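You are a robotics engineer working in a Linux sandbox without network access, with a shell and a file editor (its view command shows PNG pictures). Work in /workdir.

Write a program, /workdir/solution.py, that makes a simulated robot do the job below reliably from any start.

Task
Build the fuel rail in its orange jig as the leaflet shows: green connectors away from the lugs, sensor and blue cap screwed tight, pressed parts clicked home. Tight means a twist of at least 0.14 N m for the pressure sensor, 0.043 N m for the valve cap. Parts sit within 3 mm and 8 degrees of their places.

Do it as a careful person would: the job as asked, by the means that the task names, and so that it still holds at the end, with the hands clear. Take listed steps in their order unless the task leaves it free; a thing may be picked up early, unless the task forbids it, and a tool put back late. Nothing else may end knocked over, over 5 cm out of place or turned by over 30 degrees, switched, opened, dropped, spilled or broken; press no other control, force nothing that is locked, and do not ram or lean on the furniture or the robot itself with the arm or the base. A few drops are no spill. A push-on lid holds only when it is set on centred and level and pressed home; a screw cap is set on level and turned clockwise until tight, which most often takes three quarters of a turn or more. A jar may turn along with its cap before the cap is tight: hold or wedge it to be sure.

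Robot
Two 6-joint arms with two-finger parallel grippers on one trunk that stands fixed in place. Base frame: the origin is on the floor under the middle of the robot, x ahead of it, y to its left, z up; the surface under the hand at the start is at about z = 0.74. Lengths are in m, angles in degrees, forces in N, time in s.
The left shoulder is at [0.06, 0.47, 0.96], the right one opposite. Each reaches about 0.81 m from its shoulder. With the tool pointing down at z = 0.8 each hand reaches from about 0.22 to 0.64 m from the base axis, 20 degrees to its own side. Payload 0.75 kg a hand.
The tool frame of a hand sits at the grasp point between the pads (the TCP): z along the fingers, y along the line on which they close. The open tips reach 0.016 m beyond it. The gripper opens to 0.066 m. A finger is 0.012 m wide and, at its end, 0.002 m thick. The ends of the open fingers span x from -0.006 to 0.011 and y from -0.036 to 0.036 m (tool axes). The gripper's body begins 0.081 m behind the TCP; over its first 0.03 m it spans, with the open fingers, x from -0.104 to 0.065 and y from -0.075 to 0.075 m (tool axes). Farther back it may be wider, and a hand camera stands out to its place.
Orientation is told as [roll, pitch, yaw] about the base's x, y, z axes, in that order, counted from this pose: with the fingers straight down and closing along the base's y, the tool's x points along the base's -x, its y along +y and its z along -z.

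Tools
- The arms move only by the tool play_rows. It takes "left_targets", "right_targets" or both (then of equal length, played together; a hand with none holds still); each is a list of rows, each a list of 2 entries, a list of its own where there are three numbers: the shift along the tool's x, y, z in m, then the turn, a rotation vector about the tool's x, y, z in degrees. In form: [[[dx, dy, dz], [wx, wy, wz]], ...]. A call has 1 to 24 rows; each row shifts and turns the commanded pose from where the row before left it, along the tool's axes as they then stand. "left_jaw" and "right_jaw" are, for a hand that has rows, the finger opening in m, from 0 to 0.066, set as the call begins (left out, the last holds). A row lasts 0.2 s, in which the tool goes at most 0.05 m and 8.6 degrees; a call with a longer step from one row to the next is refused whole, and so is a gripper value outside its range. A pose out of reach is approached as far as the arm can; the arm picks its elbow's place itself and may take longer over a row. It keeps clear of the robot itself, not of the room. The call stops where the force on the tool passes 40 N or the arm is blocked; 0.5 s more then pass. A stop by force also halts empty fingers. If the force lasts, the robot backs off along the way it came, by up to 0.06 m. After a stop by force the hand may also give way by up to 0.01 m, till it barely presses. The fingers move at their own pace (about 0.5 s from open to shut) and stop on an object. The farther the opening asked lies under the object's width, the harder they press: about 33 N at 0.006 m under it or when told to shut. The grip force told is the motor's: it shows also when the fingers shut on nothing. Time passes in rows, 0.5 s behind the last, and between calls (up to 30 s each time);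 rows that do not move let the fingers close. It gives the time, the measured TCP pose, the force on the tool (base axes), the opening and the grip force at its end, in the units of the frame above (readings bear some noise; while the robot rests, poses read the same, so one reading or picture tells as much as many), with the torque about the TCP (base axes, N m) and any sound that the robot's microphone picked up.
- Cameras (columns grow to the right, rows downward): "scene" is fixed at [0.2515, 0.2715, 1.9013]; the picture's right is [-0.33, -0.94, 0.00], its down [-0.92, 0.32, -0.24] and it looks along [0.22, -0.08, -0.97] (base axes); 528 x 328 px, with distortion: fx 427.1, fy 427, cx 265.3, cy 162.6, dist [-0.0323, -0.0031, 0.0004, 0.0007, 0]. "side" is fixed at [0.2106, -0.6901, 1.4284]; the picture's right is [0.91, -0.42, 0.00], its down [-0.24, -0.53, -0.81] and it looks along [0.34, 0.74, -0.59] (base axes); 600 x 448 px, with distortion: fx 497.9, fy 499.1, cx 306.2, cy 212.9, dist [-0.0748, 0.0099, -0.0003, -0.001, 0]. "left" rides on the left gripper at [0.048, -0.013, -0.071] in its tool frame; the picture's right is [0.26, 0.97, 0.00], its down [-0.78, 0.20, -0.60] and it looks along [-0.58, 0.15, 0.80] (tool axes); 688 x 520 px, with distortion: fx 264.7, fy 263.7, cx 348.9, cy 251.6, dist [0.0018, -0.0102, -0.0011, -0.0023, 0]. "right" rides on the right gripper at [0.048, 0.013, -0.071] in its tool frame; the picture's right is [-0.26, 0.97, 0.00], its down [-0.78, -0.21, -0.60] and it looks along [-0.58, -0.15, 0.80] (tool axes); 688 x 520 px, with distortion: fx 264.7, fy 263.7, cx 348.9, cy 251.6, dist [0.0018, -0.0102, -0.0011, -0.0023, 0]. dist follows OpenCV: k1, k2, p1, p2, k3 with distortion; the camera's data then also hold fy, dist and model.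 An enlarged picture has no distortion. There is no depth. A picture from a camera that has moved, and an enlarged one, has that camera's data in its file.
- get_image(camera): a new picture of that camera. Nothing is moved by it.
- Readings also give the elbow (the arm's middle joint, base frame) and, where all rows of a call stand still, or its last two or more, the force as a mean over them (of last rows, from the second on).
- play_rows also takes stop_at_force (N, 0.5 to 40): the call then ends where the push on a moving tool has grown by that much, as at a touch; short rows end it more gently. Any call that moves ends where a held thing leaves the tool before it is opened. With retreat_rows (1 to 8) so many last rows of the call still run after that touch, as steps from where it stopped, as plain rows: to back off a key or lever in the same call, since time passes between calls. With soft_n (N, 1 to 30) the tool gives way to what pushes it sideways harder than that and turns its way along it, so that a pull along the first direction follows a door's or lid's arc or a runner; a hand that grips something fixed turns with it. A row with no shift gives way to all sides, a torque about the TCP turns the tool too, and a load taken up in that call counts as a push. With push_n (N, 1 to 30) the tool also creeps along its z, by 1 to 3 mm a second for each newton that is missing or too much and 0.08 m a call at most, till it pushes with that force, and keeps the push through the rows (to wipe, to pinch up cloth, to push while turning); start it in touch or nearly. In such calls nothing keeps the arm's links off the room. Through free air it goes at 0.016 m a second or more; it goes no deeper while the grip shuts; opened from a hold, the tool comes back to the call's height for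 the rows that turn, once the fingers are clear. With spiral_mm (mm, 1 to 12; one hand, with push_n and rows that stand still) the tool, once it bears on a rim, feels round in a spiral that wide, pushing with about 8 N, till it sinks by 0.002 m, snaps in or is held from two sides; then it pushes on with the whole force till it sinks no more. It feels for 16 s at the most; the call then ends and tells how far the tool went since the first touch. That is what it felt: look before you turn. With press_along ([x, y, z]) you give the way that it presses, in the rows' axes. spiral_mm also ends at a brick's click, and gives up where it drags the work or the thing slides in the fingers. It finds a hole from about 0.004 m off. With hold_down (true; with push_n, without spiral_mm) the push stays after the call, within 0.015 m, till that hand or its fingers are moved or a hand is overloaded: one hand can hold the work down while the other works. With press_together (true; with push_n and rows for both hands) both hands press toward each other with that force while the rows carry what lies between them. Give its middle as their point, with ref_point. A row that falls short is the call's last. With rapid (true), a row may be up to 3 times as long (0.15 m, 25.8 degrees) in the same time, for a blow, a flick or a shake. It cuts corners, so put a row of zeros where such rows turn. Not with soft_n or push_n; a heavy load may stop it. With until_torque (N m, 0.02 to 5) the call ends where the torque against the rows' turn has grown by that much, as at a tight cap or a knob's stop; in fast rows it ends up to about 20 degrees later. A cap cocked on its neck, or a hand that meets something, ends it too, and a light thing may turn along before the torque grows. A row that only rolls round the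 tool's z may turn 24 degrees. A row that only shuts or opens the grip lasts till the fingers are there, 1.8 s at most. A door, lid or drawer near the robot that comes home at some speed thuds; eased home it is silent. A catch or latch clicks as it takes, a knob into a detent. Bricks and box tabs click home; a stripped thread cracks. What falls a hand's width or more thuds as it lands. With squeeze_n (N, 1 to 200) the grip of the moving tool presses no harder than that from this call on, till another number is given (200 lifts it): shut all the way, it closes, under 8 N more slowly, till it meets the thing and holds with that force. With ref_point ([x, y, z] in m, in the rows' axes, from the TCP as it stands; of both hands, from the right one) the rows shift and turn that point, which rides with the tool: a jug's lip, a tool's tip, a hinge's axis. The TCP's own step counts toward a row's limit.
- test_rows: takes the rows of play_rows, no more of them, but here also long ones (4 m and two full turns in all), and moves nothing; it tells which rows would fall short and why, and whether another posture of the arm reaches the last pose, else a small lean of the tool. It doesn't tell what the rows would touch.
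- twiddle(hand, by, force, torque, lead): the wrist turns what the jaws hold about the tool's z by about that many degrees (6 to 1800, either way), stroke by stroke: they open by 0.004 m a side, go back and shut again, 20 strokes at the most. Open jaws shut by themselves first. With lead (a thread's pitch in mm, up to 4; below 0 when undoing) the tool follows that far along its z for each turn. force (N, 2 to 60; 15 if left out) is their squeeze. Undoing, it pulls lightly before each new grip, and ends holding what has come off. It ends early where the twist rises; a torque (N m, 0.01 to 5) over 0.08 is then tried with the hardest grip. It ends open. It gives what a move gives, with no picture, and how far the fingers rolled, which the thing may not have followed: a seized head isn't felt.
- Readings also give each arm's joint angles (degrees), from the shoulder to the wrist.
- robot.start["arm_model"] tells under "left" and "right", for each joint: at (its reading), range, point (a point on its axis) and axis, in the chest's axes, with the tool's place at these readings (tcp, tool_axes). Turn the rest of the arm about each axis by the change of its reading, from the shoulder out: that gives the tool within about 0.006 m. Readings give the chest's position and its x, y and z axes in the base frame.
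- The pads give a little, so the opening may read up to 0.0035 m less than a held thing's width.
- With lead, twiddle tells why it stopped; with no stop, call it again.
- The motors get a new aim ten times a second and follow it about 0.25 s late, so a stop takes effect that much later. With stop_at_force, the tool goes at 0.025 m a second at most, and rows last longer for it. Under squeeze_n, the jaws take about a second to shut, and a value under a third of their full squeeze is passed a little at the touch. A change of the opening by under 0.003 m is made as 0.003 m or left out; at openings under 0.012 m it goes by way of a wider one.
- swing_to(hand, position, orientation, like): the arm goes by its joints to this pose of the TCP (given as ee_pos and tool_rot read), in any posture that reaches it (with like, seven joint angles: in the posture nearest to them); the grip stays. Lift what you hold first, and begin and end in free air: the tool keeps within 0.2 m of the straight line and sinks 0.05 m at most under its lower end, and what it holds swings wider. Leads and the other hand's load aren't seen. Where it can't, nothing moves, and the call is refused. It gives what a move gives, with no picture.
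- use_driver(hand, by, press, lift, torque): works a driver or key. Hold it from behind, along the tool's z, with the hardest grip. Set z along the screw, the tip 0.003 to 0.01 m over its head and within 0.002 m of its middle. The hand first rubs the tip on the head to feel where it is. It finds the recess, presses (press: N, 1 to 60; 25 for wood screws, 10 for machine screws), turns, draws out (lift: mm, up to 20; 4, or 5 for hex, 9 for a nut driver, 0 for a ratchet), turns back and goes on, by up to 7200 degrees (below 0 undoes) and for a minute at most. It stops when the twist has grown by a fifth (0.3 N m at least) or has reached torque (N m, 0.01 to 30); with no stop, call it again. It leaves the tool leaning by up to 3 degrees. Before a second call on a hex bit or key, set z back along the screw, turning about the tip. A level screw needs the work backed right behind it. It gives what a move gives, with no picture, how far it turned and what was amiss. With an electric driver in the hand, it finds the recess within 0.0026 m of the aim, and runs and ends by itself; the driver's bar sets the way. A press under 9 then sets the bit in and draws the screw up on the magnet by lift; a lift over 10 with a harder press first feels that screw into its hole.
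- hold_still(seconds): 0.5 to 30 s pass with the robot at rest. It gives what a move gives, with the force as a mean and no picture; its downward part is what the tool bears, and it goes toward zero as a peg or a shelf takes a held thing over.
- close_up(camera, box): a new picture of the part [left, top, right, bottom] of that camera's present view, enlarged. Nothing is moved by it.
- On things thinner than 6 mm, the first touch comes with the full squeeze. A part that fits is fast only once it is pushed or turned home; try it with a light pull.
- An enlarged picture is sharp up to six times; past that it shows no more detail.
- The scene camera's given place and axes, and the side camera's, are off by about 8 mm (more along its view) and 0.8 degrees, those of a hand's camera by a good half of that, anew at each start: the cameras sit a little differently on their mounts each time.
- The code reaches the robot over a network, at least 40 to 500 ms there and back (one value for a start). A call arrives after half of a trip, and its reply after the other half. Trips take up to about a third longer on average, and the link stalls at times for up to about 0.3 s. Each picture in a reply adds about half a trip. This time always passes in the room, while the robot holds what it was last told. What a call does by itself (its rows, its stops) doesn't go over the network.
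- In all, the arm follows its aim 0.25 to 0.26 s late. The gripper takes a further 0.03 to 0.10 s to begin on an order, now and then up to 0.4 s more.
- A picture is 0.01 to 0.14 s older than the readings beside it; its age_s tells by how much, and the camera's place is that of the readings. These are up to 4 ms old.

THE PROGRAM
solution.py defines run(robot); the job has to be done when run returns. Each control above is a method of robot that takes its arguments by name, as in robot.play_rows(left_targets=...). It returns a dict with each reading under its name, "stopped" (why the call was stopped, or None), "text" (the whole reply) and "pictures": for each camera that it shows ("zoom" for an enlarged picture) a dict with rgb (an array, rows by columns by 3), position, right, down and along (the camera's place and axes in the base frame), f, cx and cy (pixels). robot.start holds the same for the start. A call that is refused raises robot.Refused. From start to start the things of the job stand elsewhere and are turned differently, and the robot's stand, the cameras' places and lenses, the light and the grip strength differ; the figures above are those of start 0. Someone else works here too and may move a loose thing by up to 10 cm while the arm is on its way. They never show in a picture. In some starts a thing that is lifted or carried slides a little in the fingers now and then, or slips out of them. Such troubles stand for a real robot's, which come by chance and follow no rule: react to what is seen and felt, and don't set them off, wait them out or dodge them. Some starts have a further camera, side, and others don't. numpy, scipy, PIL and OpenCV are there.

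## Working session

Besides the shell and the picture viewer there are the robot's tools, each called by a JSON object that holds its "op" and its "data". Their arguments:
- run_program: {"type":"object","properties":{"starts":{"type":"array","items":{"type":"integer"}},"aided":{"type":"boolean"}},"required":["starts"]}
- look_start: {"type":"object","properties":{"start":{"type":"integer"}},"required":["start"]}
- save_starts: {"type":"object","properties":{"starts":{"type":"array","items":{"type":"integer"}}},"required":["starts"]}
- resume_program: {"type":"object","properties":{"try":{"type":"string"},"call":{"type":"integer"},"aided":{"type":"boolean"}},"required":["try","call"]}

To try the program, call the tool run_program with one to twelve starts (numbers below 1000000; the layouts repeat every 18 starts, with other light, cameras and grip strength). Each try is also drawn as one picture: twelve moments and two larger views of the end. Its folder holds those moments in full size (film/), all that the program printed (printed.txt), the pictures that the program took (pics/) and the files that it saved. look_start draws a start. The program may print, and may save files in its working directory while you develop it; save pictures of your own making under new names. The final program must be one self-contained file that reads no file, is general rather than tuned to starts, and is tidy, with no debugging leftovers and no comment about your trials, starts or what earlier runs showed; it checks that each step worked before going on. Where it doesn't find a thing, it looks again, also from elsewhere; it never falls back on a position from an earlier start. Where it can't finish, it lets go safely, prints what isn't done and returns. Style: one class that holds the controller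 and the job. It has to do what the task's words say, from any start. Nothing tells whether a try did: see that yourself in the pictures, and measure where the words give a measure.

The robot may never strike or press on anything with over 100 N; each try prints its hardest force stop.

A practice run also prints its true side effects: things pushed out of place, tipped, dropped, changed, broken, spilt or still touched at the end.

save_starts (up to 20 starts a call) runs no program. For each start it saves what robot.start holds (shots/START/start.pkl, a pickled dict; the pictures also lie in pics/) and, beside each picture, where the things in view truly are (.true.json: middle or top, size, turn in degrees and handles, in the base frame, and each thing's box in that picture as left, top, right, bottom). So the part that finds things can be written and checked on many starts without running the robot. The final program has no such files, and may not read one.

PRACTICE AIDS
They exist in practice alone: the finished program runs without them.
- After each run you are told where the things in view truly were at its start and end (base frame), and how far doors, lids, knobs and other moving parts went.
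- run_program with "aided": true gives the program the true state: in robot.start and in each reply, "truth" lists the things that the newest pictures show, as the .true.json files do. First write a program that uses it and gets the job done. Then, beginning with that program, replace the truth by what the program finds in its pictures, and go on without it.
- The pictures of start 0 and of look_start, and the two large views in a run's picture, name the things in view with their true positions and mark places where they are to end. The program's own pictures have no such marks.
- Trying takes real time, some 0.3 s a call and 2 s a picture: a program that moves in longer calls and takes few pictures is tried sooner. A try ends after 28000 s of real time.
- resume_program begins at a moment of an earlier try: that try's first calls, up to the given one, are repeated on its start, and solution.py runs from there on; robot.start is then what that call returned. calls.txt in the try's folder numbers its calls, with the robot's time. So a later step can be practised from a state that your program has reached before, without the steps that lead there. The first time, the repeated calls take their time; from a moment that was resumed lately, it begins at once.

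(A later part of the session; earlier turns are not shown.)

```bash
cd /workdir && cat src/d_control.py
```

```text
# ---------------------------------------------------------------- controller and job

PICTURE = np.array([688.0, 520.0])
MAP_CORNER, MAP_SIZE = np.array([-1000, -700]), (1500, 2000)
ARM_DOUBT = np.r_[60, 60, 8, np.array([0.5, 0.5, 4, 2, 1, 1, 4, 3, 4]) * DEG, 0.5, 0.4, 0.7, np.array([0.3] * 3) * DEG]
POSE_NOISE = scatter(0.3, 0.08)
SAG = np.array([0, 0.225, 0.13, 1.0, 0.6, 1.0]) * DEG
FRICTION = np.array([0.15, 0.7, 0.33, 0.25, 0.25, 0.25]) * DEG
OPEN = 66.0
WEIGHTS = {'rail': 4.0}
SQUEEZES = {'ring': 1.5}
PUSHES = {'rail': 9, 'valve cap': 7, 'sensor': 7, 'ring': 7, 'nozzle cap': 7}
PITCHES = {'valve cap': 1.2, 'sensor': 1.5}
KEYED, LYING, LAID = ('rail', 'injector'), ('injector', 'sensor', 'bush'), ('rail', 'ring', 'nozzle cap')
HANDING, SETTING = 2.5, 3.5
RIM = 1.3
SLIP_TWIST, SENSOR_TWIST = 0.06, 0.26
HEXAGON_HEIGHT, HEXAGON_OPENING = 17.0, 36.0
COUNTS = {'injector': 4, 'ring': 4, 'nozzle cap': 4, 'bush': 2}
LIKELY, SURE, PLAIN = 0.45, 0.55, 0.62


def leaflet():
    """The steps in their order: what goes where, how far it has to go in, and the drawing and pose of its host."""
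    def step(kind, host, x, y, entry, seat):
        return Record(kind=kind, host=host, seat=host[1] @ shift(x, y, seat), depth=entry - seat,
                      cant=None, part=None, done=False)

    rail = DRAWINGS['rail'], RAIL_SEAT
    injectors = [step('injector', rail, x, 0, 32, 21) for x in CUPS]
    nozzles = [(DRAWINGS['injector'], injector.seat) for injector in injectors]
    return [step('rail', (FIXTURE, np.eye(4)), 0, 0, 39, 26), step('inlet cap', rail, 179, 0, 58, 43),
            step('damper', rail, 93, 0, 28, 17.5), step('valve cap', rail, -93, 0, 36, 28.4),
            step('sensor', rail, 0, 0, 28, 19.6), *[step('bush', rail, x, LUG_HOLE, 10, 2.8) for x in (-93, 93)], *injectors,
            *[step('ring', nozzle, 0, 0, 78.3, 55) for nozzle in nozzles],
            *[step('nozzle cap', nozzle, 0, 0, 78.3, 65) for nozzle in nozzles]]


class FuelRailJob:
    """Calibrates both arms on the jig, finds the parts and builds them in, in the leaflet's order."""

    def __init__(self, robot):
        self.robot, self.reading = robot, robot.start
        self.rng = np.random.default_rng(0)
        self.base = shift(z=-TABLE_HEIGHT)
        self.fixed, self.barred = [], np.zeros(MAP_SIZE, np.uint8)
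        self.parts = [Record(kind=kind, drawing=shape, weight=WEIGHTS.get(kind, 0.2), pose=None)
                      for kind, shape in DRAWINGS.items() for _ in range(COUNTS.get(kind, 1))]
        self.steps, self.maps, self.clicked = leaflet(), {}, False
        self.arms = [self.new_arm(name, side) for name, side in SIDES.items()]

    # ------------------------------------------------------------ readings and calibration

    def new_arm(self, name, side):
        shoulder = shift(*np.round(np.array(self.reading['chest position']) * 1000) + [60, -470 * side, 0])
        arm = Record(name=name, side=side, shoulder=shoulder, errors=np.zeros(18), doubt=np.diag(ARM_DOUBT ** 2),
                     sightings=[], bias=np.zeros((2, 6)), grey=np.full(3, 128.0), held=None, jaw=OPEN, pinned=False,
                     setbacks=[])
        self.read(arm)
        arm.command = arm.told
        arm.camera = arm.told_camera = inverse(shoulder @ links(side, arm.q)[-1]) @ \
            self.camera_pose(self.reading['pictures'][name])
        return arm

    @staticmethod
    def camera_pose(picture):
        axes = Rotation.from_matrix(np.c_[picture['right'], picture['down'], picture['along']]).as_matrix()
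        return frame(axes, np.array(picture['position']) * 1000)

    def read(self, arm):
        """Takes the newest readings; the tool's pose is told more finely than the joints, so both are used."""
        name = arm.name
        rotation = Rotation.from_euler('xyz', self.reading[name + '_tool_rot'], degrees=True).as_matrix()
        arm.told = frame(rotation @ FINGERS_DOWN, np.array(self.reading[name + '_ee_pos']) * 1000)
        q = np.delete(self.reading[name + '_joint angles'], 2) * DEG
        frames = arm.shoulder @ links(arm.side, q)
        weights = np.repeat([0.0075, 1], 3)
        slopes = adjoint(frame(frames[-1, :3, :3].T, 0)) @ jacobian(arm.side, frames, frames[-1, :3, 3])
        arm.q = q + np.linalg.lstsq(np.vstack([slopes * weights[:, None], np.eye(6)]),
                                    np.r_[difference(frames[-1], arm.told) * weights, np.zeros(6)], rcond=None)[0]
        arm.opening = self.reading[name + '_grip_width'] * 1000

    def call(self, control, **arguments):
        self.reading = getattr(self.robot, control)(**arguments)
        self.clicked |= any(line.startswith('heard') and ('snap' in line or 'click' in line)
                            for line in self.reading['text'].splitlines())
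        for arm in self.arms:
            self.read(arm)
        return self.reading

    def frames(self, arm, q):
        """The true frames of the joints and the tool at these joint readings."""
        frames = self.base @ arm.shoulder @ nudge(arm.errors[:6]) @ links(arm.side, q + arm.errors[6:12])
        frames[-1] = frames[-1] @ nudge(arm.errors[12:])
        return frames

    def pose(self, arm, q=None):
        return self.frames(arm, arm.q if q is None else q)[-1]

    def shoulder(self, arm):
        return self.frames(arm, arm.q)[0, :3, 3]

    def joints(self, arm, poses):
        """The joint readings that truly bring the tool to these poses, and whether the arm can take them."""
        root = self.base @ arm.shoulder @ nudge(arm.errors[:6])
        q, reached = joints_for(arm.side, inverse(root) @ poses @ inverse(nudge(arm.errors[12:])))
        q = q - arm.errors[6:12]
        return q, reached & ((q > JOINT_LIMITS[0]) & (q < JOINT_LIMITS[1])).all(-1)

    def camera_slopes(self, arm, q):
        """The camera's pose, and how it changes with each of the arm's errors."""
        frames = self.frames(arm, q)
        camera = frames[-1] @ arm.camera
        slopes = np.c_[adjoint(inverse(camera) @ self.base @ arm.shoulder @ nudge(arm.errors[:6])),
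                       adjoint(frame(camera[:3, :3].T, 0)) @ jacobian(arm.side, frames, camera[:3, 3]),
                       adjoint(inverse(arm.camera))]
        return camera, slopes

    def calibrate(self, arm, rounds):
        """Fits the arm's errors to all its sightings of the jig, trusting those less that stand out."""
        for _ in range(rounds):
            normal, pull = np.diag(ARM_DOUBT ** -2.0), -arm.errors / ARM_DOUBT ** 2
            for sighting in arm.sightings:
                camera, slopes = self.camera_slopes(arm, sighting.q)
                miss = difference(camera, sighting.camera)
                weight = sighting.weight / (1 + (rounds == 1) * miss @ sighting.weight @ miss / 30)
                normal += slopes.T @ weight @ slopes
                pull += slopes.T @ weight @ miss
            arm.doubt = np.linalg.inv(normal)
            arm.errors = arm.errors + arm.doubt @ pull

    # ------------------------------------------------------------ pictures

    def picture(self, arm, points=None, zoom=1.0, middle=PICTURE / 2):
        """A view from the arm's camera, enlarged round a pixel, or round points of the world as far as they fit."""
        if points is not None:
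            in_camera = carried(inverse(self.pose(arm) @ arm.camera), np.reshape(points, (-1, 3)))
            pixels = project(self.lenses[arm.name], in_camera)
            middle = (pixels.min(0) + pixels.max(0)) / 2
            zoom = np.clip((PICTURE / (np.ptp(pixels, axis=0) + 1)).min(), 1, zoom)
        corner = np.clip(middle - PICTURE / zoom / 2, 0, PICTURE - PICTURE / zoom)
        box = np.r_[corner, corner + PICTURE / zoom].round().tolist()
        return self.view_of(arm, self.robot.close_up(camera=arm.name, box=box)['pictures']['zoom'])

    def view_of(self, arm, shot):
        tool = inverse(arm.shoulder) @ self.camera_pose(shot) @ inverse(arm.told_camera)
        view = Record(arm=arm, q=joints_for(arm.side, tool)[0], opening=arm.opening, focal=shot['f'],
                      centre=np.array([shot['cx'], shot['cy']]), masked=np.ones(shot['rgb'].shape[:2], np.uint8))
        view.pose = self.pose(arm, view.q) @ arm.camera
        view.masked[4:-4, 4:-4] = 0
        for side in (1, -1):
            for k in range(len(FINGER) - 1):
                corners = carried(inverse(arm.camera), finger_corners(side, arm.opening, FINGER[k:k + 2]))
                fill(view.masked, project(view, corners), 1)
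        view.masked = cv2.dilate(view.masked, np.ones((7, 7), np.uint8))
        pixels = np.argwhere(view.masked[::12, ::12] == 0) * 12
        spots = on_level(view, pixels[:, ::-1], 0.0)
        on_table = (self.heights(spots, 20) == 0) & self.on_bench(spots)
        if on_table.sum() > 150:
            arm.grey = np.median(shot['rgb'][tuple(pixels[on_table].T)], axis=0) + 1.0
        view.tones = tones_of(shot['rgb'], arm.grey)
        return view

    def on_bench(self, points, margin=0.0):
        x, y, _ = np.moveaxis(carried(inverse(self.base), points), -1, 0)
        return (x > 200 + margin) & (x < 820 - margin) & (abs(y) < 690 - margin)

    def find_camera(self, arm):
        """Finds where the camera sits on its hand from the fingers' edges at three openings."""
        shots = []
        for opening in (OPEN, 45.0, 24.0):
            self.grip(arm, opening)
            view = self.picture(arm, carried(self.pose(arm), (0, 0, 5)), 2.2)
            view.masked[4:-4, 4:-4] = 0
            shots.append((view, fingertip_drawing(arm.opening)))
        doubt, best = scatter(3.5, 0.5), None
        to_camera = adjoint(inverse(arm.told_camera))
        for view, fingers in shots[:2] * 2:
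            view.pose = arm.told_camera
            at_middle = adjoint(shift(*-fingers.middle) @ arm.told_camera)
            pose = search(view, fingers, np.eye(4), at_middle @ doubt @ at_middle.T, self.rng)
            fits = []
            for other, drawn in shots:
                other.pose = arm.told_camera
                at_middle = adjoint(shift(*-drawn.middle) @ arm.told_camera)
                fits.append(refine([other], drawn, pose, at_middle @ scatter(3.5, 0.3) @ at_middle.T,
                                   (5, 3, 2, 1.5, 1.2), expected=np.eye(4)))
            score = np.mean([fit.score for fit in fits])
            if best is None or score > best.score:
                evidence = sum(fit.evidence for fit in fits) + to_camera.T @ np.linalg.inv(doubt) @ to_camera * 1e-3
                step = np.linalg.solve(evidence, sum(fit.evidence @ difference(pose, fit.pose) for fit in fits))
                best = Record(score=score, pose=pose @ nudge(step))
            if best.score > 0.7:
                break
        arm.camera = inverse(best.pose) @ arm.told_camera
        return best.score

    def sight_jig(self, view, doubt=None):
        """Looks for the jig in a view; where it is found, the view's pose and the arm's calibration are mended."""
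        arm = view.arm
        view.pose, slopes = self.camera_slopes(arm, view.q)
        to_middle = adjoint(shift(*-FIXTURE.middle) @ view.pose)
        if doubt is None:
            doubt = to_middle @ (slopes @ arm.doubt @ slopes.T + 4 * POSE_NOISE) @ to_middle.T
        blockers = self.blockers()
        for attempt in range(3):
            start = np.eye(4)
            if attempt or np.trace(doubt[:3, :3]) > 3:
                start = search(view, FIXTURE, start, doubt * (1 + attempt), self.rng, blockers)
            fit = refine([view], FIXTURE, start, doubt * 9, (2, 1.5, 1, 1, 0.8), blockers, np.eye(4))
            if fit.count < 60:
                break
            if fit.score > 0.66:
                view.pose = inverse(fit.pose) @ view.pose
                to_camera = adjoint(view.pose)
                doubt = np.linalg.inv(to_camera.T @ fit.evidence @ to_camera + np.linalg.inv(scatter(50, 10)))
                arm.sightings.append(Record(q=view.q, camera=view.pose, weight=np.linalg.inv(doubt + POSE_NOISE)))
                self.calibrate(arm, 3 if len(arm.sightings) < 5 else 1)
                return True
        return False

    # ------------------------------------------------------------ room to move

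    def blockers(self, but=None):
        return [(part.drawing, part.pose) for part in self.parts if part is not but and part.pose is not None]

    def heights(self, points, margin, but=None):
        """The height of the highest thing within a margin of each point."""
        things = self.fixed + self.blockers(but)
        state = b''.join(pose.round(1).tobytes() for _, pose in things)
        if state not in self.maps:
            heights = self.barred.copy()
            hulls = [carried(pose, hull) for shape, pose in things for hull in shape.hulls]
            for hull in sorted(hulls, key=lambda corners: corners[:, 2].max()):
                fill(heights, hull[:, :2] - MAP_CORNER, int(np.clip(hull[:, 2].max().round(), 0, 255)))
            self.maps = dict(list(self.maps.items())[-1:] + [(state, {0: heights})])
        maps = self.maps[state]
        if margin not in maps:
            maps[margin] = cv2.dilate(maps[0], disc(margin) if margin < 8 else square(2 * margin + 1))
        cells = np.clip((points[..., :2] - MAP_CORNER).round().astype(int), 0, np.array(MAP_SIZE[::-1]) - 1)
        return maps[margin][cells[..., 1], cells[..., 0]]

    def headroom(self, poses, points, margin, but=None, floor=0):
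        """How high the lowest of some points that ride with the tool stays over what lies under it."""
        spots = points @ np.swapaxes(poses[..., :3, :3], -1, -2) + poses[..., None, :3, 3]
        heights = self.heights(spots, margin, but)
        return (spots[..., 2] - np.where(heights == 255, 330, np.maximum(heights, floor, dtype=float))).min(-1)

    @contextmanager
    def as_built(self, steps):
        """For the while, the parts of these steps count as standing in their seats."""
        fixed, self.fixed = self.fixed, self.fixed + [(DRAWINGS[step.kind], step.seat) for step in steps]
        yield
        self.fixed = fixed

    def riders(self, arm):
        """Points on the hand and on what it holds."""
        points = [fingers(max(arm.jaw, arm.opening))[::3], HAND_SKIN[::2]]
        if arm.held:
            points.append(carried(arm.held.in_hand, arm.held.drawing.skin))
        return np.vstack(points)

    # ------------------------------------------------------------ motion

    def yielding(self, arm, q, force, point):
        """How far the joints give under a force at a point of the tool frame."""
        frames = self.frames(arm, q)
        return jacobian(arm.side, frames, carried(frames[-1], point))[:3].T @ force / JOINT_STIFFNESS

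    def lag(self, arm, q, way):
        """How far the joints stay off their aim after moving one way (1, -1) or while they rest (0)."""
        sag = SAG * weight_torques(arm.side, q)
        if arm.held:
            sag = sag + self.yielding(arm, q, (0, 0, -arm.held.weight), arm.held.in_hand[:3, 3])
        return sag - way * (FRICTION + [0, 0.3, 0, 0, 0, 0] * abs(sag)) + arm.bias[0] + way * arm.bias[1]

    def send(self, arm, aims, **options):
        """Plays joint aims as rows; tells whether they ran through."""
        poses, last = [], arm.command
        for aim in aims:
            pose = arm.shoulder @ links(arm.side, aim)[-1]
            step = difference(last, pose)
            count = int(max(np.linalg.norm(step[:3]) / 49, np.linalg.norm(step[3:]) / (8.5 * DEG))) + 1
            poses += [last @ nudge(step * (k + 1) / count) for k in range(count)]
            last = pose
        for batch in np.array_split(poses, (len(poses) + 23) // 24):
            steps = [difference(a, b) for a, b in zip([arm.command, *batch], batch)]
            rows = [[(step[:3] / 1000).tolist(), (step[3:] / DEG).tolist()] for step in steps]
            reply = self.call('play_rows', **{arm.name + '_targets': rows, arm.name + '_jaw': arm.jaw / 1000},
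                              **options)
            arm.command = batch[-1]
            if reply['stopped'] or np.linalg.norm(arm.command[:3, 3] - arm.told[:3, 3]) > 45:
                arm.command = arm.told
                self.anchor(arm)
                return False
        return True

    def anchor(self, arm):
        """Orders the arm to where it is: this takes off any push, and makes its commanded pose known anew."""
        aim = arm.q - self.lag(arm, arm.q, 0)
        pose = arm.shoulder @ links(arm.side, aim)[-1]
        angles = Rotation.from_matrix(pose[:3, :3] @ FINGERS_DOWN).as_euler('xyz', degrees=True)
        with suppress(self.robot.Refused):
            self.call('swing_to', hand=arm.name, position=(pose[:3, 3] / 1000).tolist(), orientation=angles.tolist(),
                      like=np.insert(aim / DEG, 2, 0).tolist())
            arm.command = pose

    def overloaded(self, arm, q):
        return arm.held is not None and shoulder_load(q, arm.held.weight) > SHOULDER_LIFTS + 0.25

    def spared(self, arm, path):
        """Far out, the shoulder holds a heavy load but can't raise it: there the elbow has to make the height."""
        eased = [arm.q]
        for q in path:
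            if q[1] < eased[-1][1] and self.overloaded(arm, eased[-1]):
                wanted, held = self.frames(arm, q), np.r_[q[0], eased[-1][1], q[2:]]
                for _ in range(4):
                    elbow, wrist = self.frames(arm, held)[[2, 4], :3, 3]
                    held[2] += (wrist[2] - wanted[4, 2, 3]) / np.linalg.norm((wrist - elbow)[:2])
                    held[2] = max(held[2], JOINT_LIMITS[0, 2] + 8 * DEG)
                q = self.joints(arm, shift(*(self.frames(arm, held)[4, :3, 3] - wanted[4, :3, 3])) @ wanted[-1])[0]
                q[1] = held[1]
            eased.append(q)
        return eased[1:]

    def aims(self, arm, path, push=0.0):
        """Aims that lead each joint along a path by its friction, and press the fingertips down; the last way too."""
        aims, way = [], np.zeros(6)
        for last, q in zip([arm.q, *path], path):
            way = np.clip(way + (q - last) / (0.03 * DEG), -1, 1)
            aims.append(q - self.lag(arm, q, way) + self.yielding(arm, q, (0, 0, -push), (PAD_X, 0, TIP)))
        return aims, way

    def drive(self, arm, path, exact=False):
        """Takes the joints along a path, and leaves them where they don't creep."""
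        if exact:
            self.anchor(arm)
        path = self.spared(arm, path)
        (aims, way), last = self.aims(arm, path), path[-1]
        moved = abs(last - arm.q) > 0.25 * DEG
        arrived = self.send(arm, aims + aims[-1:] * (2 if exact else 1) + [last - self.lag(arm, last, 0)])
        if arrived and exact:
            miss = np.clip(arm.q - last, -0.4 * DEG, 0.4 * DEG) * moved
            arm.bias += 0.1 * np.array([miss, miss * way])
        return arrived

    def straight(self, arm, start, goal, step):
        """The joint path along a straight line of the tool."""
        way = difference(start, goal)
        count = int(max(np.linalg.norm(way[:3]) / step, np.linalg.norm(way[3:]) / (min(step / 4, 7) * DEG))) + 1
        return list(self.joints(arm, np.array([start @ nudge(way * (k + 1) / count) for k in range(count)]))[0])

    def move(self, arm, goal, step=20.0, exact=False):
        return self.drive(arm, self.straight(arm, self.pose(arm), goal, step), exact)

    def crossing(self, arm, start, goal, count):
        """The joint path from one pose to another; the rail's length is kept level on it, by turning about the wrist."""
        path = np.linspace(*self.joints(arm, np.array([start, goal]))[0], count + 1)
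        if not arm.held or arm.held.kind != 'rail':
            return list(path)
        wrists = self.pose(arm, path) @ shift(z=-HAND)
        along = wrists[1:-1, :3, :3] @ arm.held.in_hand[:3, 0]
        wrists[1:-1, :3, :3] = Rotation.from_rotvec(np.cross(along, along * (1, 1, 0))).as_matrix() @ wrists[1:-1, :3, :3]
        return list(self.joints(arm, wrists @ shift(z=HAND))[0])

    def route(self, arm, goal):
        """The joint path up, across as low as is safe, and down to a pose, and how much headroom it lacks."""
        start, riders = self.pose(arm), self.riders(arm)
        level, lack = min(start[2, 3], goal[2, 3]), 0.0
        pace, floor = (0.6, 0) if arm.held and arm.held.kind == 'rail' else (1.0, 25)
        for _ in range(8):
            level += np.clip(lack + 2, 8, 60) * (lack > 0)
            tops = [shift(z=max(level - pose[2, 3], 0)) @ pose for pose in (start, goal)]
            probes = self.pose(arm, np.array(self.spared(arm, self.crossing(arm, *tops, 20))))
            steps = np.array([difference(u, v) for u, v in zip(probes, probes[1:])])
            length = np.linalg.norm(steps[:, :3], axis=1).sum()
            lack = min(22, 8 + length / 8) - self.headroom(probes, riders, 20, floor=floor * (length > 150)).min()
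            if lack <= 0:
                break
        count = int(max(length / 42, np.linalg.norm(steps[:, 3:], axis=1).sum() / (7.8 * DEG)) / pace) + 1
        path = self.straight(arm, start, tops[0], 35 * pace) if tops[0][2, 3] > start[2, 3] else []
        path += self.crossing(arm, *tops, count)[1:]
        if tops[1][2, 3] > goal[2, 3]:
            path += self.straight(arm, tops[1], goal, 30 * pace)
        before = path[-2] if len(path) > 1 else arm.q
        return path[:-1] + [0.75 * path[-1] + 0.25 * before, path[-1]], lack

    def resting_places(self, arm, count):
        """Random poses on the table for what the arm holds, and the arm's joints at each."""
        part, rests = arm.held, self.rests_for(arm.held)
        spots = np.c_[self.rng.uniform(240, 700, count), self.rng.normal(0, 260, count), np.zeros(count)]
        poses = shift(*(carried(self.base, spots) * (1, 1, 0)).T) @ turn('z', self.rng.uniform(0, 2 * np.pi, count)) @ \
            rests[self.rng.integers(len(rests), size=count)]
        q, usable = self.joints(arm, poses @ inverse(part.in_hand))
        return poses[usable], q[usable]

    def vacant(self, part, poses, margin):
        """At which of these poses a part has the bare table under it, with a margin round it."""
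        free = np.ones(len(poses), bool)
        for point in part.drawing.skin[::3]:
            spots = poses[free, :3, :3] @ point + poses[free, :3, 3]
            free[free] = (self.heights(spots, margin) == 0) & self.on_bench(spots, margin - 7)
        return free

    def plan_lane(self, arm):
        """The first and last tool pose of a free lane along which the rail can be drawn in over the table."""
        part, to_tool = arm.held, inverse(arm.held.in_hand)
        poses, q = self.resting_places(arm, 100000)
        poses = poses[q[:, 1] > arm.q[1]]
        poses = np.repeat(poses[self.vacant(part, poses, 10)][:1000], 20, axis=0)
        ways = unit((self.shoulder(arm) - poses[:, :3, 3]) * (1, 1, 0) + self.rng.normal(0, (250, 250, 0), (len(poses), 3)))
        lengths = self.rng.uniform(20, 160, len(poses))
        lanes = shift(*np.moveaxis(np.linspace(0, ways * lengths[:, None], 6), -1, 0)) @ poses
        (first, last), usable = self.joints(arm, lanes[[0, -1]] @ to_tool)
        costs = lengths / 80 + abs(first - arm.q).max(1) + 8 * np.maximum(shoulder_load(last, part.weight) - EASY_LOAD, 0)
        free = usable.all(0) & (last[:, 1] < arm.q[1] - 3 * DEG)
        for stage in lanes[1:]:
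            free[free] = self.vacant(part, stage[free], 10)
        rows = np.flatnonzero(free)[np.argsort(costs[free])[:300]]
        lanes = lanes[[0, -1]][:, rows] @ to_tool
        costs = costs[rows] + (self.delivery_effort(arm, lanes[0]) + self.delivery_effort(arm, lanes[1])) / 4
        return next((lanes[:, k] for k in np.argsort(costs)[:40]
                     if costs[k] < np.inf and self.route(arm, shift(z=20) @ lanes[0, k])[1] < 8), None)

    def relieve(self, arm):
        """Swings the rail away from the back of the bench, and lets the table bear it while the shoulder is raised."""
        self.drive(arm, self.route(arm, self.pose(arm, np.r_[max(arm.q[0], 56 * DEG), arm.q[1:]]))[0])
        lane = None if self.slipped(arm) else self.plan_lane(arm)
        if lane is not None and self.drive(arm, self.route(arm, shift(z=20) @ lane[0])[0]) and self.move(arm, lane[0], 5):
            path = self.straight(arm, lane[0], lane[1], 6)
            self.send(arm, self.aims(arm, path + path[-1:], arm.held.weight)[0])
            self.move(arm, shift(z=30) @ self.pose(arm), 8)

    def travel(self, arm, goal, exact=False, alone=True):
        """Goes to a pose after the other arm has made room; a stop by the joints' friction is tried again."""
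        if alone:
            self.park(self.other(arm))
        for _ in range(4):
            if self.overloaded(arm, arm.q) and self.joints(arm, goal)[0][1] < arm.q[1] - 1.5 * DEG:
                self.relieve(arm)
                arm.pinned = self.overloaded(arm, arm.q)
            elif self.drive(arm, self.route(arm, goal)[0], exact):
                return not self.slipped(arm)
            if self.slipped(arm):
                break
        return False

    def grip(self, arm, opening, **options):
        arm.jaw = opening
        still = [[[0, 0, 0], [0, 0, 0]]]
        self.call('play_rows', **{arm.name + '_targets': still, arm.name + '_jaw': opening / 1000}, **options)

    def park(self, arm):
        pose = self.base @ frame(FINGERS_DOWN, (250, -600 * arm.side, TABLE_HEIGHT + 270))
        if np.linalg.norm(self.pose(arm)[:3, 3] - pose[:3, 3]) > 40:
            self.travel(arm, pose, alone=False)

    def other(self, arm):
        return self.arms[arm is self.arms[0]]

    def facing(self, arm, point, distance, turns, aside=-0.12):
        """Tool poses, turned as given, from which the camera sees a point just past the fingertips."""
        poses = np.array(turns)
        poses[..., :3, 3] = point - poses[..., :3, :3] @ (arm.camera[:3, 3] + distance * unit(np.array([aside, 0, 1])))
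        return poses
```

```bash
cd /workdir && cat src/e_setup.py src/f_find.py
```

```text
    # ------------------------------------------------------------ getting ready

    def find_jig(self, arm):
        """Looks along the bench for the jig, and makes its frame that of the work."""
        for x, y, yaw in ((450, 0, 0), (450, 150, 0), (400, -100, 30), (520, 100, -30), (350, 300, 0)):
            turned_hand = self.base @ turn('z', yaw * DEG) @ turn('y', -8 * DEG) @ frame(FINGERS_DOWN, 0)
            spot = carried(self.base, (x, -y * arm.side, TABLE_HEIGHT))
            pose = self.facing(arm, spot, 330, turned_hand)
            self.travel(arm, pose)
            view = self.picture(arm)
            guess = jig_guess(view)
            if guess.score < 0.2:
                continue
            before, self.base = self.base, inverse(guess.pose) @ self.base
            if not self.fixed:
                if self.sight_jig(view, scatter((12, 12, 10), (3, 3, 2.5))):
                    self.fixed = [(FIXTURE, np.eye(4))]
                    return True
            else:
                view.pose = inverse(guess.pose) @ view.pose
                found = self.sight_jig(view, scatter((12, 12, 10), (3, 3, 2.5)))
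                if found:
                    self.base = before
                    self.calibrate(arm, 4)
                    return True
            self.base = before
        return False

    def study_jig(self, arm, count):
        """Looks at the jig from the poses that teach most about the arm's errors."""
        for _ in range(2 * count):
            if len(arm.sightings) >= count:
                break
            spots = np.c_[self.rng.uniform(-230, 230, 300), np.zeros((300, 2))]
            poses = self.facing(arm, spots, 230, hand_turns(self.rng, 300, 45))
            q, reached = self.joints(arm, poses)
            reached &= (self.headroom(poses, self.riders(arm), 40) > 60) & (abs(q[:, 3]) < 100 * DEG)
            gains = []
            for option in q[reached][:50]:
                slopes = self.camera_slopes(arm, option)[1]
                gain = np.linalg.slogdet(slopes @ arm.doubt @ slopes.T + POSE_NOISE)[1]
                gains.append(gain - 0.5 * abs(option - arm.q).max())
            self.travel(arm, poses[reached][np.argmax(gains)])
            self.sight_jig(self.picture(arm))

    def get_ready(self):
        self.lenses = {name: Record(focal=shot['f'], centre=np.array([shot['cx'], shot['cy']]))
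                       for name, shot in self.reading['pictures'].items()}
        for arm in self.arms:
            self.anchor(arm)
        for arm in self.arms:
            self.travel(arm, self.base @ frame(FINGERS_DOWN, (330, -330 * arm.side, TABLE_HEIGHT + 230)))
            self.find_camera(arm)
            self.grip(arm, OPEN)
            if not self.find_jig(arm):
                return False
            behind = carried(self.base, block(inverse(self.base)[0, 3] + 170, 1300, -900, 900, 0, 1))
            fill(self.barred, behind[:, :2] - MAP_CORNER, 255)
            self.maps = {}
            self.study_jig(arm, 8)
        return True

    # ------------------------------------------------------------ finding the parts

    def ground(self, point):
        """The height of what a loose part at this point rests on: the table or the plate of the jig."""
        return 8.0 if abs(point[0]) < 215 and abs(point[1] - 9) < 49 else 0.3

    def map_clutter(self, views):
        """Bars the back of the bench where no view shows it bare; the leaflet there leans away from its foot."""
        cell, size = 4.0, (215, 400)
        to_base, corner = inverse(self.base @ shift(z=TABLE_HEIGHT)), np.array([140.0, -800.0])
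        bare = np.zeros(size[::-1], bool)
        for view in views:
            light, a, b = np.moveaxis(view.tones, -1, 0)
            odd = ((light > 0.25) | (np.hypot(a, b) > 0.25)) & (silhouette(view, self.fixed) == 0)
            seen_from = Record(**{**vars(view), 'pose': to_base @ view.pose})
            odd, shown = plan_view(seen_from, np.float32(odd), 0.0, corner, size, cell)
            odd = cv2.morphologyEx(np.uint8(shown & (odd > 0.5)), cv2.MORPH_CLOSE, square(5)) | ~shown
            bare |= shown & (cv2.morphologyEx(odd, cv2.MORPH_OPEN, square(9)) == 0)
        x = corner[0] + cell * np.arange(size[0])
        barred = np.maximum.accumulate((~bare & (x > to_base[0, 3] + 170)) | (x > 810), axis=1)
        heights = np.uint8(np.minimum(barred * (15 + 2 * cell * np.cumsum(barred, axis=1)), 255))
        heights[:, 0], heights[:, 1:11] = 200, 130
        to_map = shift(*-MAP_CORNER) @ inverse(to_base) @ shift(*corner) @ np.diag([cell, cell, 1, 1])
        self.barred = cv2.warpAffine(heights, to_map[:2, [0, 1, 3]], MAP_SIZE[::-1], flags=cv2.INTER_NEAREST,
                                     borderMode=cv2.BORDER_REPLICATE)
        self.maps = {}

    def in_the_open(self, point):
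        column, row = (point[:2] - MAP_CORNER).astype(int)
        return bool(self.on_bench(point)) and self.barred[row, column] == 0

    def guesses(self, kind, view, pixel):
        """The least misfit, and the likeliest poses, of a resting part whose mark is at this pixel."""
        shape, mark = DRAWINGS[kind], MARKS[kind][1]
        slid = []
        for pose in resting_turns(kind):
            lowest, anchor = carried(pose, shape.corners)[:, 2].min(), carried(pose, mark)
            spot = on_level(view, pixel, anchor[2] - lowest)
            spot = on_level(view, pixel, anchor[2] - lowest + self.ground(spot))
            slid.append(slide(view, shape, shift(*(spot - anchor)) @ pose, 15 if kind == 'damper' else 7))
        misfits, poses = zip(*sorted(slid, key=lambda guess: guess[0]))
        standing = [pose for pose in poses[4:] if abs(pose[2, 2]) > 0.99 and kind != 'rail']
        return misfits[0] + 0.4 * (1 - showing(view, shape, poses[0])), list(poses[:4]) + standing

    def recognise(self, kind, view, guesses, views):
        """The best fit, in all the views, that grows from guesses made in one of them."""
        shape, best, blockers = DRAWINGS[kind], Record(merit=0.0), self.fixed + self.blockers()
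        for guess in guesses:
            doubt = self.rest_doubt(guess, 3)
            pose = refine([view], shape, guess, doubt, (3, 2, 1.5), self.fixed).pose
            others = [other for other in views if showing(other, shape, pose) > 0.2]
            fit = refine(others, shape, pose, doubt, (4, 3, 2, 1.5, 1, 1), self.fixed, guess)
            share, count = agreement(others, shape, fit.pose, blockers)
            fit.merit = share * min(1, 0.55 + 0.3 * count) - 0.01 * fit.stray - 0.05 * (MARKS[kind][0] == METAL)
            best = max(best, fit, key=lambda option: option.merit)
        return best

    @staticmethod
    def rest_doubt(pose, height):
        """How far a resting part may be from a guess: one that stands is level, one that lies may lean."""
        standing = abs(pose[2, 2]) > 0.99
        doubt = scatter((3, 3, 0.3), (0.3, 0.3, 5)) if standing else scatter((3, 3, height), 7)
        to_part = adjoint(frame(pose[:3, :3].T, 0))
        return to_part @ doubt @ to_part.T

    def candidates(self, kind, views):
        """The patches in the views that may be a part of this kind, the best first."""
        paint, _, least, _ = MARKS[kind]
        found, screened = [], []
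        for view in views:
            found += [Record(view=view, pixel=pixel, spot=on_level(view, pixel, 12.0), size=min(area / least, 3))
                      for pixel, area in patches(view, paint, self.blockers()) if least < area < 14 * least]
        for patch in sorted(found, key=lambda option: -option.size * self.rng.uniform(1, 1.1)):
            near = [other.misfit for other in screened if np.linalg.norm(other.spot - patch.spot) < 15]
            if len(near) < 3 and min(near, default=1) > 0.3 and len(screened) < 100 and self.in_the_open(patch.spot):
                patch.misfit, patch.guesses = self.guesses(kind, patch.view, patch.pixel)
                screened.append(patch)
        return sorted([patch for patch in screened if patch.misfit < 0.8], key=lambda option: option.misfit)

    def find_parts(self, views, enough):
        """Gives the parts whose places aren't known the best fits in these views, if they have enough merit."""
        def take(fit, least):
            if lost and fit.merit > least:
                middle = carried(fit.pose, DRAWINGS[kind].middle)
                if all(np.linalg.norm(carried(pose, shape.middle) - middle) > 8 for shape, pose in self.blockers()):
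                    lost.pop().pose = fit.pose

        for view in views:
            view.distances = edge_distances(view.tones)
        for kind in MARKS:
            lost, fits = [part for part in self.parts if part.kind == kind and part.pose is None], []
            for patch in self.candidates(kind, views) if lost else []:
                column, row = np.int32(patch.pixel)
                if lost and len(fits) < 16 and not silhouette(patch.view, self.blockers())[row, column]:
                    fits.append(self.recognise(kind, patch.view, patch.guesses, views))
                    take(fits[-1], SURE)
            for doubtful in sorted(fits, key=lambda option: -option.merit):
                take(doubtful, enough)

    def scan(self, around=None, reach=2000.0):
        """Views that show the bench, or the part of it round a point, twice over."""
        grid = np.meshgrid(np.arange(240, 790, 20), np.arange(-670, 680, 20), TABLE_HEIGHT)
        cells = carried(self.base, np.stack(grid, -1).reshape(-1, 3))
        wanted = 2.0 * (np.linalg.norm(cells - (0 if around is None else around), axis=1) < reach)
        nearest = np.argmin([np.linalg.norm(cells - self.shoulder(arm), axis=1) for arm in self.arms], axis=0)
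        views = []
        for k, arm in enumerate(self.arms):
            for _ in range(8):
                own = np.flatnonzero((nearest == k) & (wanted > 0))
                if (wanted[own] ** 2).sum() < min(60, reach / 5) or arm.held:
                    break
                poses = self.facing(arm, cells[self.rng.choice(own, 500)], 340, hand_turns(self.rng, 500, 35), -0.25)
                q, usable = self.joints(arm, poses)
                usable &= (self.headroom(poses, self.riders(arm), 30) > 30) & (abs(q[:, 3]) < 90 * DEG)
                cameras = poses[usable] @ arm.camera
                sight = cells - cameras[:, None, :3, 3]
                pixels = project(self.lenses[arm.name], sight @ cameras[:, :3, :3])
                shown = (abs(pixels - (344, 128)) < (325, 112)).all(-1) & (unit(sight)[..., 2] < -0.72)
                gains = shown @ (wanted ** 2 * np.where(nearest == k, 1, 0.5)) / (4 + abs(q[usable] - arm.q).max(1))
                self.travel(arm, poses[usable][gains.argmax()])
                wanted = np.maximum(wanted - shown[gains.argmax()], 0)
                views += [self.picture(arm, zoom=1.8, middle=(x, 0)) for x in (0, PICTURE[0])]
        return views

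    def survey(self, around=None, reach=2000.0):
        views = self.scan(around, reach)
        for view in views:
            self.sight_jig(view)
        if not self.blockers() and around is None:
            self.map_clutter(views)
        self.find_parts(views, LIKELY if around is None else SURE)

    def look_for(self, part):
        """Searches the bench round the place where a part has gone missing."""
        spot, part.pose = carried(part.pose, part.drawing.middle) * (1, 1, 0), None
        for reach in (60 + part.drawing.radius, 160 + part.drawing.radius):
            if part.pose is None:
                self.survey(spot, reach)

    def follow(self, view, shape, poses, doubt, blockers):
        """The fit of a drawing that is expected near one of some poses; if it isn't there, the search is widened."""
        view.distances, poses, best = edge_distances(view.tones), np.reshape(poses, (-1, 4, 4)), Record(merit=-1.0)
        scale = view.focal / np.linalg.norm(carried(poses[0], shape.middle) - view.pose[:3, 3])
        spins = SPINS[:4 if shape is DRAWINGS['sensor'] else 1]
        for spread, pose in product((0, 2, 12), [pose @ spin for pose in poses for spin in spins]):
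            start = search(view, shape, pose, doubt * spread, self.rng, blockers) if spread else pose
            fit = refine([view], shape, start, doubt * max(spread / 2, 1), (0.8 * scale, 0.5 * scale, 3, 2, 1.5, 1.5),
                         blockers, pose)
            fit.merit = agreement([view], shape, fit.pose, blockers)[0] - 0.003 * spread
            best = max(best, fit, key=lambda option: option.merit)
            if best.merit > PLAIN:
                break
        return best

    def framing(self, part, pose, margin):
        """Points that frame a part, or the middle of a long one, with a margin."""
        corners = part.drawing.corners
        low, high = np.maximum(corners.min(0), -80) - margin, np.minimum(corners.max(0), 80) + margin
        return carried(pose, block(*np.c_[low, high].ravel()))

    def examine(self, arm, part):
        """Mends a resting part's pose from a close view; tells whether it was there."""
        view, blockers = self.picture(arm, self.framing(part, part.pose, 8), 3), self.fixed + self.blockers(part)
        seats = [step.seat for step in self.steps if step.part is part]
        fit = self.follow(view, part.drawing, [part.pose] + seats, self.rest_doubt(part.pose, 0.8), blockers)
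        if fit.merit < SURE and not seats:
            mark = project(view, carried(inverse(view.pose) @ fit.pose, MARKS[part.kind][1]))
            for guess in self.guesses(part.kind, view, mark)[1]:
                other = self.follow(view, part.drawing, guess, self.rest_doubt(guess, 0.8), blockers)
                fit = other if other.merit > max(fit.merit + 0.05, SURE) else fit
        if fit.merit > LIKELY:
            part.pose = fit.pose
        return fit.merit > LIKELY

    def covered(self, part, camera):
        """The share of a part's upper half that other parts hide from a camera."""
        points = carried(part.pose, part.drawing.skin[part.drawing.skin[:, 2] > part.drawing.middle[2]][::5])
        return np.any([hidden(shape, carried(inverse(pose), points), (inverse(pose) @ camera)[:3, 3])
                       for shape, pose in self.fixed + self.blockers(part)], axis=0).mean()

    def look_at(self, part):
        """Takes a hand to where its camera has a free and slanting view of a part; gives that arm."""
        middle, options = carried(part.pose, part.drawing.middle), []
        for arm in self.arms:
            poses = self.facing(arm, middle, 160, hand_turns(self.rng, 800, 50))
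            q, usable = self.joints(arm, poses)
            usable &= self.headroom(poses, self.riders(arm), 20) > 15
            costs = strain(q) / 2 + 0.3 * abs(q - arm.q).max(1) + \
                4 * abs(unit((poses @ arm.camera)[:, :3, 3] - middle)[:, 2] - 0.78)
            options += [(costs[k] + 10 * self.covered(part, poses[k] @ arm.camera), arm, poses[k])
                        for k in np.flatnonzero(usable)[:60]]
        _, arm, pose = min(options, key=lambda option: option[0])
        self.travel(arm, pose)
        return arm

    def follow_held(self, view, part, tool, adrift, blockers):
        """The fit of a held part, in a hand whose place is this uncertain; it may have swung round between the pads."""
        pads, best = shift(PAD_X, 0, BITES[0][0]), Record(merit=-1.0)
        for swing in np.outer(np.arange(0, 57, 8 if part.kind == 'rail' else 28), (1, -1)).ravel()[1:]:
            in_hand = pads @ turn('y', swing * DEG) @ inverse(pads) @ part.in_hand
            to_middle = adjoint(shift(*-part.drawing.middle) @ inverse(in_hand) @ pads)
            doubt = to_middle @ (scatter((0.6, 0.3, 1.0), (1.5, 4.0, 2.0)) + scatter(adrift, 0)) @ to_middle.T
            fit = self.follow(view, part.drawing, tool @ in_hand, doubt, blockers)
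            fit.merit += -0.06 if swing else 0.06
            best = max(best, fit, key=lambda option: option.merit)
            if best.merit > SURE:
                break
        return best

    def examine_held(self, arm, view):
        """Mends the pose of the part in the hand; tells whether it was seen."""
        part, tool = arm.held, view.pose @ inverse(arm.camera)
        fit = self.follow_held(view, part, tool, 0.0, self.blockers())
        if fit.merit > LIKELY:
            part.in_hand = inverse(tool) @ fit.pose
        return fit.merit > LIKELY
```

```bash
cd /workdir && cat src/g_handle.py
```

```text
    # ------------------------------------------------------------ choosing grasps

    def effort(self, arm, poses, spans, part):
        """How awkward and how tight tool poses are, with the fingers shut and open as far as their spans tell."""
        lean, (q, usable) = np.pi - slant(poses), self.joints(arm, poses)
        usable &= lean < 52 * DEG
        stretched = (shoulder_load(q, part.weight) > SHOULDER_LIFTS) * (1 + np.maximum(q[:, 1] / DEG - 48, 0) ** 2 / 25)
        cost, spans = np.where(usable, 2 * lean + strain(q) + stretched, np.inf), np.broadcast_to(spans, (len(q), 2))
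        for setback in arm.setbacks:
            cost += 4 * ((abs(poses - setback)[:, :3] @ (25, 25, 25, 1)).max(1) < 15)
        for shut, wide in np.unique(spans[usable], axis=0):
            rows = (spans == (shut, wide)).all(1)
            for opening in (wide, shut):
                rows &= np.isfinite(cost)
                room = self.headroom(poses[rows], fingers(opening), 1, part)
                cost[rows] += np.where(room < -1.5, np.inf, (room < 0.8) * (3 - room))
            rows &= np.isfinite(cost)
            for margin, price in ((3, 1.5), (6, 0.4)):
                cost[rows] += price * (self.headroom(poses[rows], fingers(wide), margin, part) < 0.8)
            room = self.headroom(poses[rows], HAND_SKIN, 6, part)
            cost[rows] += np.where(room < 2, np.inf, np.maximum(25 - room, 0) / 25 + np.maximum(8 - room, 0))
        return cost

    def delivery_effort(self, arm, poses):
        """The effort of taking what the arm holds to these tool poses."""
        cost = self.effort(arm, poses, grasps_of(arm.held.kind).spans[arm.held.grasp], arm.held)
        return np.where(arm.pinned & (self.joints(arm, poses)[0][:, 1] < arm.q[1]), np.inf, cost)

    @staticmethod
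    def askew(kind, leans):
        """The drawback of fitting a part whose axis leans against the hand's; leaning one way, it hides its seat."""
        awry = leans / DEG - 3
        return 0.0 if kind == 'rail' else np.where(abs(awry - 5) < 35, (awry / np.where(awry > 0, 12, 9)) ** 2, np.inf)

    @staticmethod
    def over_a_stroke(kind, costs):
        """From the efforts at each spin, the worst in the quarter turn that a screwed part has to make from there."""
        return np.max([np.roll(costs, k, -1) for k in range(7)], axis=0) if kind in PITCHES else costs

    def fitting_efforts(self, part, seat):
        """For each arm and grasp, the effort of fitting the part with it."""
        grasps = grasps_of(part.kind)
        drawbacks = np.where(grasps.ends == TOP, grasps.drawbacks + self.askew(part.kind, grasps.leans), np.inf)
        costs, rows = np.array([drawbacks, drawbacks]), np.isfinite(drawbacks)
        for arm, cost in zip(self.arms, costs):
            cost[rows] += self.effort(arm, seat @ inverse(grasps.poses[rows]), grasps.spans[rows], part)
            if part.kind not in KEYED:
                spun = self.over_a_stroke(part.kind, cost.reshape(-1, len(SPINS)))
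                cost[:] = np.repeat(spun.min(1), len(SPINS))
        return costs

    def picking_efforts(self, part, pose, fitting, detour=SETTING):
        """For each arm and grasp, the effort of picking the part up at a pose and of all that has to follow."""
        grasps, costs = grasps_of(part.kind), []
        poses, stands = pose @ inverse(grasps.poses), (part.kind not in LYING) & (abs(grasps.leans) < 41 * DEG)
        for arm, own, other in zip(self.arms, fitting, fitting[::-1]):
            handing = np.where((grasps.ends == FOOT) & (abs(grasps.leans) > 55 * DEG), HANDING + other.min(), np.inf)
            setting = detour + np.where(stands | (part.kind == 'rail'), 0, HANDING) + fitting.min()
            onward = np.min([own, handing, setting], axis=0)
            costs.append(self.effort(arm, poses, grasps.spans, part) + grasps.drawbacks + onward)
        return np.array(costs)

    def plan_meeting(self, giver, fitting):
        """The other arm's best grasp on what the giver holds, its effort, and where the giver should hold it out."""
        part, taker, best = giver.held, self.other(giver), Record(cost=np.inf)
        grasps, costs = grasps_of(part.kind), fitting[self.arms.index(taker)].copy()
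        takes, rows = part.in_hand @ inverse(grasps.poses), np.argsort(costs)[:150]
        for opening in np.unique(grasps.openings[rows]):
            same = rows[grasps.openings[rows] == opening]
            points = np.vstack([fingers(opening), fingers(opening - 9), HAND_SKIN[::2]])
            points = points @ np.swapaxes(takes[same, :3, :3], 1, 2) + takes[same, None, :3, 3]
            gaps = distance_from(hand_hulls(giver.opening + 3), points).min(1)
            costs[same] += np.where(gaps > 1.5, 4 / np.maximum(gaps, 1.5), np.inf)
        spots = carried(self.base, self.rng.uniform((290, -90, 80), (460, 90, 190), (4000, 3)) + (0, 0, TABLE_HEIGHT))
        poses = shift(*spots.T) @ hand_turns(self.rng, 4000, 80)
        for grasp in rows[np.argsort(costs[rows])[:8]]:
            cost, hands = costs[grasp] + spots[:, 2] / 150, ((giver, poses), (taker, poses @ takes[grasp]))
            for arm, options in hands:
                q, usable = self.joints(arm, options)
                cost = cost + np.where(usable, strain(q) + 0.3 * (np.pi - slant(options)) ** 4, np.inf)
            for k in np.argsort(cost)[:20]:
                if cost[k] < best.cost and all(self.headroom(options[k], self.riders(arm), 30) > 25 and
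                                               self.headroom(options[k] @ shift(z=-130), HAND_SKIN, 5) > 0
                                               for arm, options in hands):
                    best = Record(cost=cost[k], grasp=grasp, pose=poses[k], fitting=costs[grasp])
        return best

    def rests_for(self, part):
        """The turns in which a held part is best set down: steady, with the fingers side by side over the table."""
        tilts = {'rail': (0,), 'ring': (0, 45, 135)}.get(part.kind, (0, 90, 180))
        spins = {'rail': 360, 'injector': 180, 'sensor': 60}.get(part.kind, 15)
        rests = np.array([turn('y', tilt * DEG) @ turn('z', spin * DEG) for tilt in tilts
                          for spin in range(0, 360, spins)])
        rests[:, 2, 3] = 0.3 - (part.drawing.corners @ rests[:, 2, :3].T).min(0)
        hands = rests @ inverse(part.in_hand)
        tips = (fingers(grasps_of(part.kind).openings[part.grasp]) @ hands[:, 2, :3].T + hands[:, 2, 3]).min(0)
        drops = np.maximum(1.5 - tips, 0)
        awry = abs(hands[:, 2, 1]) + drops / 8 + 9 * (np.pi - slant(hands) > 52 * DEG) + \
            (part.kind in LYING) * abs(rests[:, 2, 2]) - (part.kind == 'ring') * rests[:, 2, 2]
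        return (shift(z=drops) @ rests)[awry < awry.min() + 0.1]

    def plan_setting(self, arm, fitting):
        """A free place on the table for what the arm holds, from which it is best taken further."""
        part, (poses, q) = arm.held, self.resting_places(arm, 40000)
        free = (strain(q) < 4) & (q[:, 1] > (arm.q[1] if arm.pinned else -np.pi))
        with self.as_built(self.steps[:self.last_step(part)]):
            free[free] = self.vacant(part, poses[free], 12 if part.kind == 'rail' else 22)
            poses, swings = poses[free][:2000], abs(q - arm.q).max(1)[free][:2000]
            costs = self.delivery_effort(arm, poses @ inverse(part.in_hand)) / 2 + swings
            rows = []
            for taker in self.arms:
                beyond = np.maximum(np.linalg.norm(poses[:, :2, 3] - self.shoulder(taker)[:2], axis=1) - 500, 0)
                order = np.argsort(costs + beyond / 30 + self.rng.uniform(0, 1.2, len(costs)))
                rows += [k for k in order[:20] if np.isfinite(costs[k])]
            rows.sort(key=lambda k: costs[k] + self.picking_efforts(part, poses[k], fitting, 3 * SETTING).min())
        return next((pose for pose in poses[rows] if self.overloaded(arm, arm.q) or
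                     self.route(arm, shift(z=20) @ pose @ inverse(part.in_hand))[1] < 8), None)

    # ------------------------------------------------------------ handling

    def slipped(self, arm):
        """Whether the fingers have shut on nothing where they should hold a part."""
        return arm.held is not None and arm.opening < grasps_of(arm.held.kind).widths[arm.held.grasp] - 6

    def standoff(self, arm, pose, part):
        """A pose back along the tool's axis, with room for the hand, from which the camera sees the work."""
        poses = pose @ shift(z=-np.arange(50, 130, 10))
        return poses[np.argmax(self.headroom(poses, self.riders(arm), 5, part) > 6)]

    def close_on(self, arm, part, grasp, pose):
        """Comes in along the tool's axis and shuts the fingers on a part; gives its pose in the hand, if it is there."""
        grasps = grasps_of(part.kind)
        arm.jaw, planned, depth = grasps.openings[grasp], grasps.poses[grasp], grasps.depths[grasp]
        goal, spot = pose @ inverse(planned), np.array([PAD_X, 0, depth])
        near = goal @ shift(z=-30)
        self.drive(arm, self.straight(arm, self.pose(arm), near, 20) + self.straight(arm, near, goal, 6), True)
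        miss = carried(inverse(self.pose(arm)) @ goal, spot) - spot
        if (TIP - depth) / 2 < miss[2] < 7:
            self.move(arm, goal @ shift(z=miss[2]), 6, True)
            miss = carried(inverse(self.pose(arm)) @ goal, spot) - spot
        if np.linalg.norm(miss) < 7 and depth + miss[2] < TIP:
            self.grip(arm, 0.0, squeeze_n=SQUEEZES.get(part.kind, 200))
            if -6 < arm.opening - grasps.widths[grasp] < 2.5:
                return shift(*miss * (1, 0, 1)) @ planned
        arm.setbacks.append(goal)
        self.grip(arm, grasps.openings[grasp])
        self.move(arm, self.pose(arm) @ shift(z=-40), 12)
        return None

    def let_go(self, arm, back=40):
        """Opens the fingers and draws them back along their axis."""
        part, arm.held, arm.pinned = arm.held, None, False
        self.grip(arm, max(grasps_of(part.kind).openings[part.grasp], arm.jaw))
        self.move(arm, self.pose(arm) @ shift(z=-back), 12)

    def take(self, part, fitting):
        """Grips a part with the grasp that suits what follows, after a close look at it; gives the arm that has it."""
        grasps, arm = grasps_of(part.kind), None
        for _ in range(4):
            costs, poses = self.picking_efforts(part, part.pose, fitting), part.pose @ inverse(grasps.poses)
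            if arm:
                swings = np.arccos(np.clip(((poses[:, :3, :3] * self.pose(arm)[:3, :3]).sum((1, 2)) - 1) / 2, -1, 1))
                costs += 0.7
                costs[self.arms.index(arm)] += np.minimum(swings, 0.7) - 0.7
            index, grasp = np.unravel_index(costs.argmin(), costs.shape)
            if np.isinf(costs.min()):
                return None
            if arm is self.arms[index] and swings[grasp] < 0.7:
                break
            arm = self.arms[index]
            arm.jaw = min(grasps.openings[grasp] + 20, OPEN)
            self.travel(arm, self.standoff(arm, poses[grasp], part))
            if not self.examine(arm, part):
                arm.setbacks.append(poses[grasp])
                self.look_for(part)
                return None
        in_hand = self.close_on(arm, part, grasp, part.pose)
        if in_hand is None:
            return None
        arm.held, part.in_hand, part.grasp, part.pose = part, in_hand, grasp, None
        return arm

    def pick(self, part, fitting):
        """Takes a part and lifts it, after making room at it if need be; gives the arm that has it."""
        for bearable in (6.5, 6.5, 6.5, 8, 12, 16):
            if part.pose is not None and self.room_at(part) > bearable + 20 * (part.kind == 'rail'):
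                self.free(part)
        arm = None if part.pose is None else self.take(part, fitting)
        if arm:
            self.move(arm, shift(z=30) @ self.pose(arm), 8)
        return arm

    def still_holds(self, arm):
        """Tells whether the part is still in the hand; one that has slipped out is looked for."""
        if self.slipped(arm):
            part = arm.held
            part.pose = self.pose(arm) @ part.in_hand
            self.let_go(arm)
            self.look_for(part)
        return arm.held is not None

    def put_down(self, arm, fitting):
        """Sets the held part on a free place of the table; tells whether there was one."""
        part = arm.held
        for _ in range(3):
            pose, before = self.plan_setting(arm, fitting), part.in_hand
            if pose is None or not self.travel(arm, shift(z=20) @ pose @ inverse(before)):
                return pose is not None
            seen = self.examine_held(arm, self.picture(arm, self.framing(part, self.pose(arm) @ before, 12), 3))
            if not apart(before, part.in_hand, 10, 8):
                break
        self.move(arm, pose @ inverse(part.in_hand), 4, True)
        part.pose = shift(z=0.3 - carried(pose, part.drawing.corners)[:, 2].min()) @ pose
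        self.let_go(arm)
        if not seen or abs(np.sin(2 * slant(pose))) > 0.5:
            self.look_for(part)
        return True

    def hand_over(self, giver, meeting):
        """The giver holds the part out by its foot, and the other hand takes it by its top."""
        part, taker = giver.held, self.other(giver)
        grasps = grasps_of(part.kind)
        if not self.travel(giver, meeting.pose):
            return
        pose = self.pose(giver) @ part.in_hand
        goal, taker.jaw = pose @ inverse(grasps.poses[meeting.grasp]), min(grasps.openings[meeting.grasp] + 20, OPEN)
        self.travel(taker, goal @ shift(z=-130), alone=False)
        self.move(taker, goal @ shift(z=-50), 30)
        view, in_hand = self.picture(taker, self.framing(part, pose, 12), 3), None
        fit = self.follow_held(view, part, self.pose(giver), 1.0, [(fingertip_drawing(giver.opening), self.pose(giver))])
        if fit.merit > LIKELY and apart(pose, fit.pose, 10, 12):
            part.in_hand = inverse(self.pose(giver)) @ fit.pose
        elif fit.merit > LIKELY:
            in_hand = self.close_on(taker, part, meeting.grasp, fit.pose)
        if in_hand is None:
            self.move(taker, goal @ shift(z=-130), 30)
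            return
        self.let_go(giver, 110)
        taker.held, part.in_hand, part.grasp = part, in_hand, meeting.grasp
```

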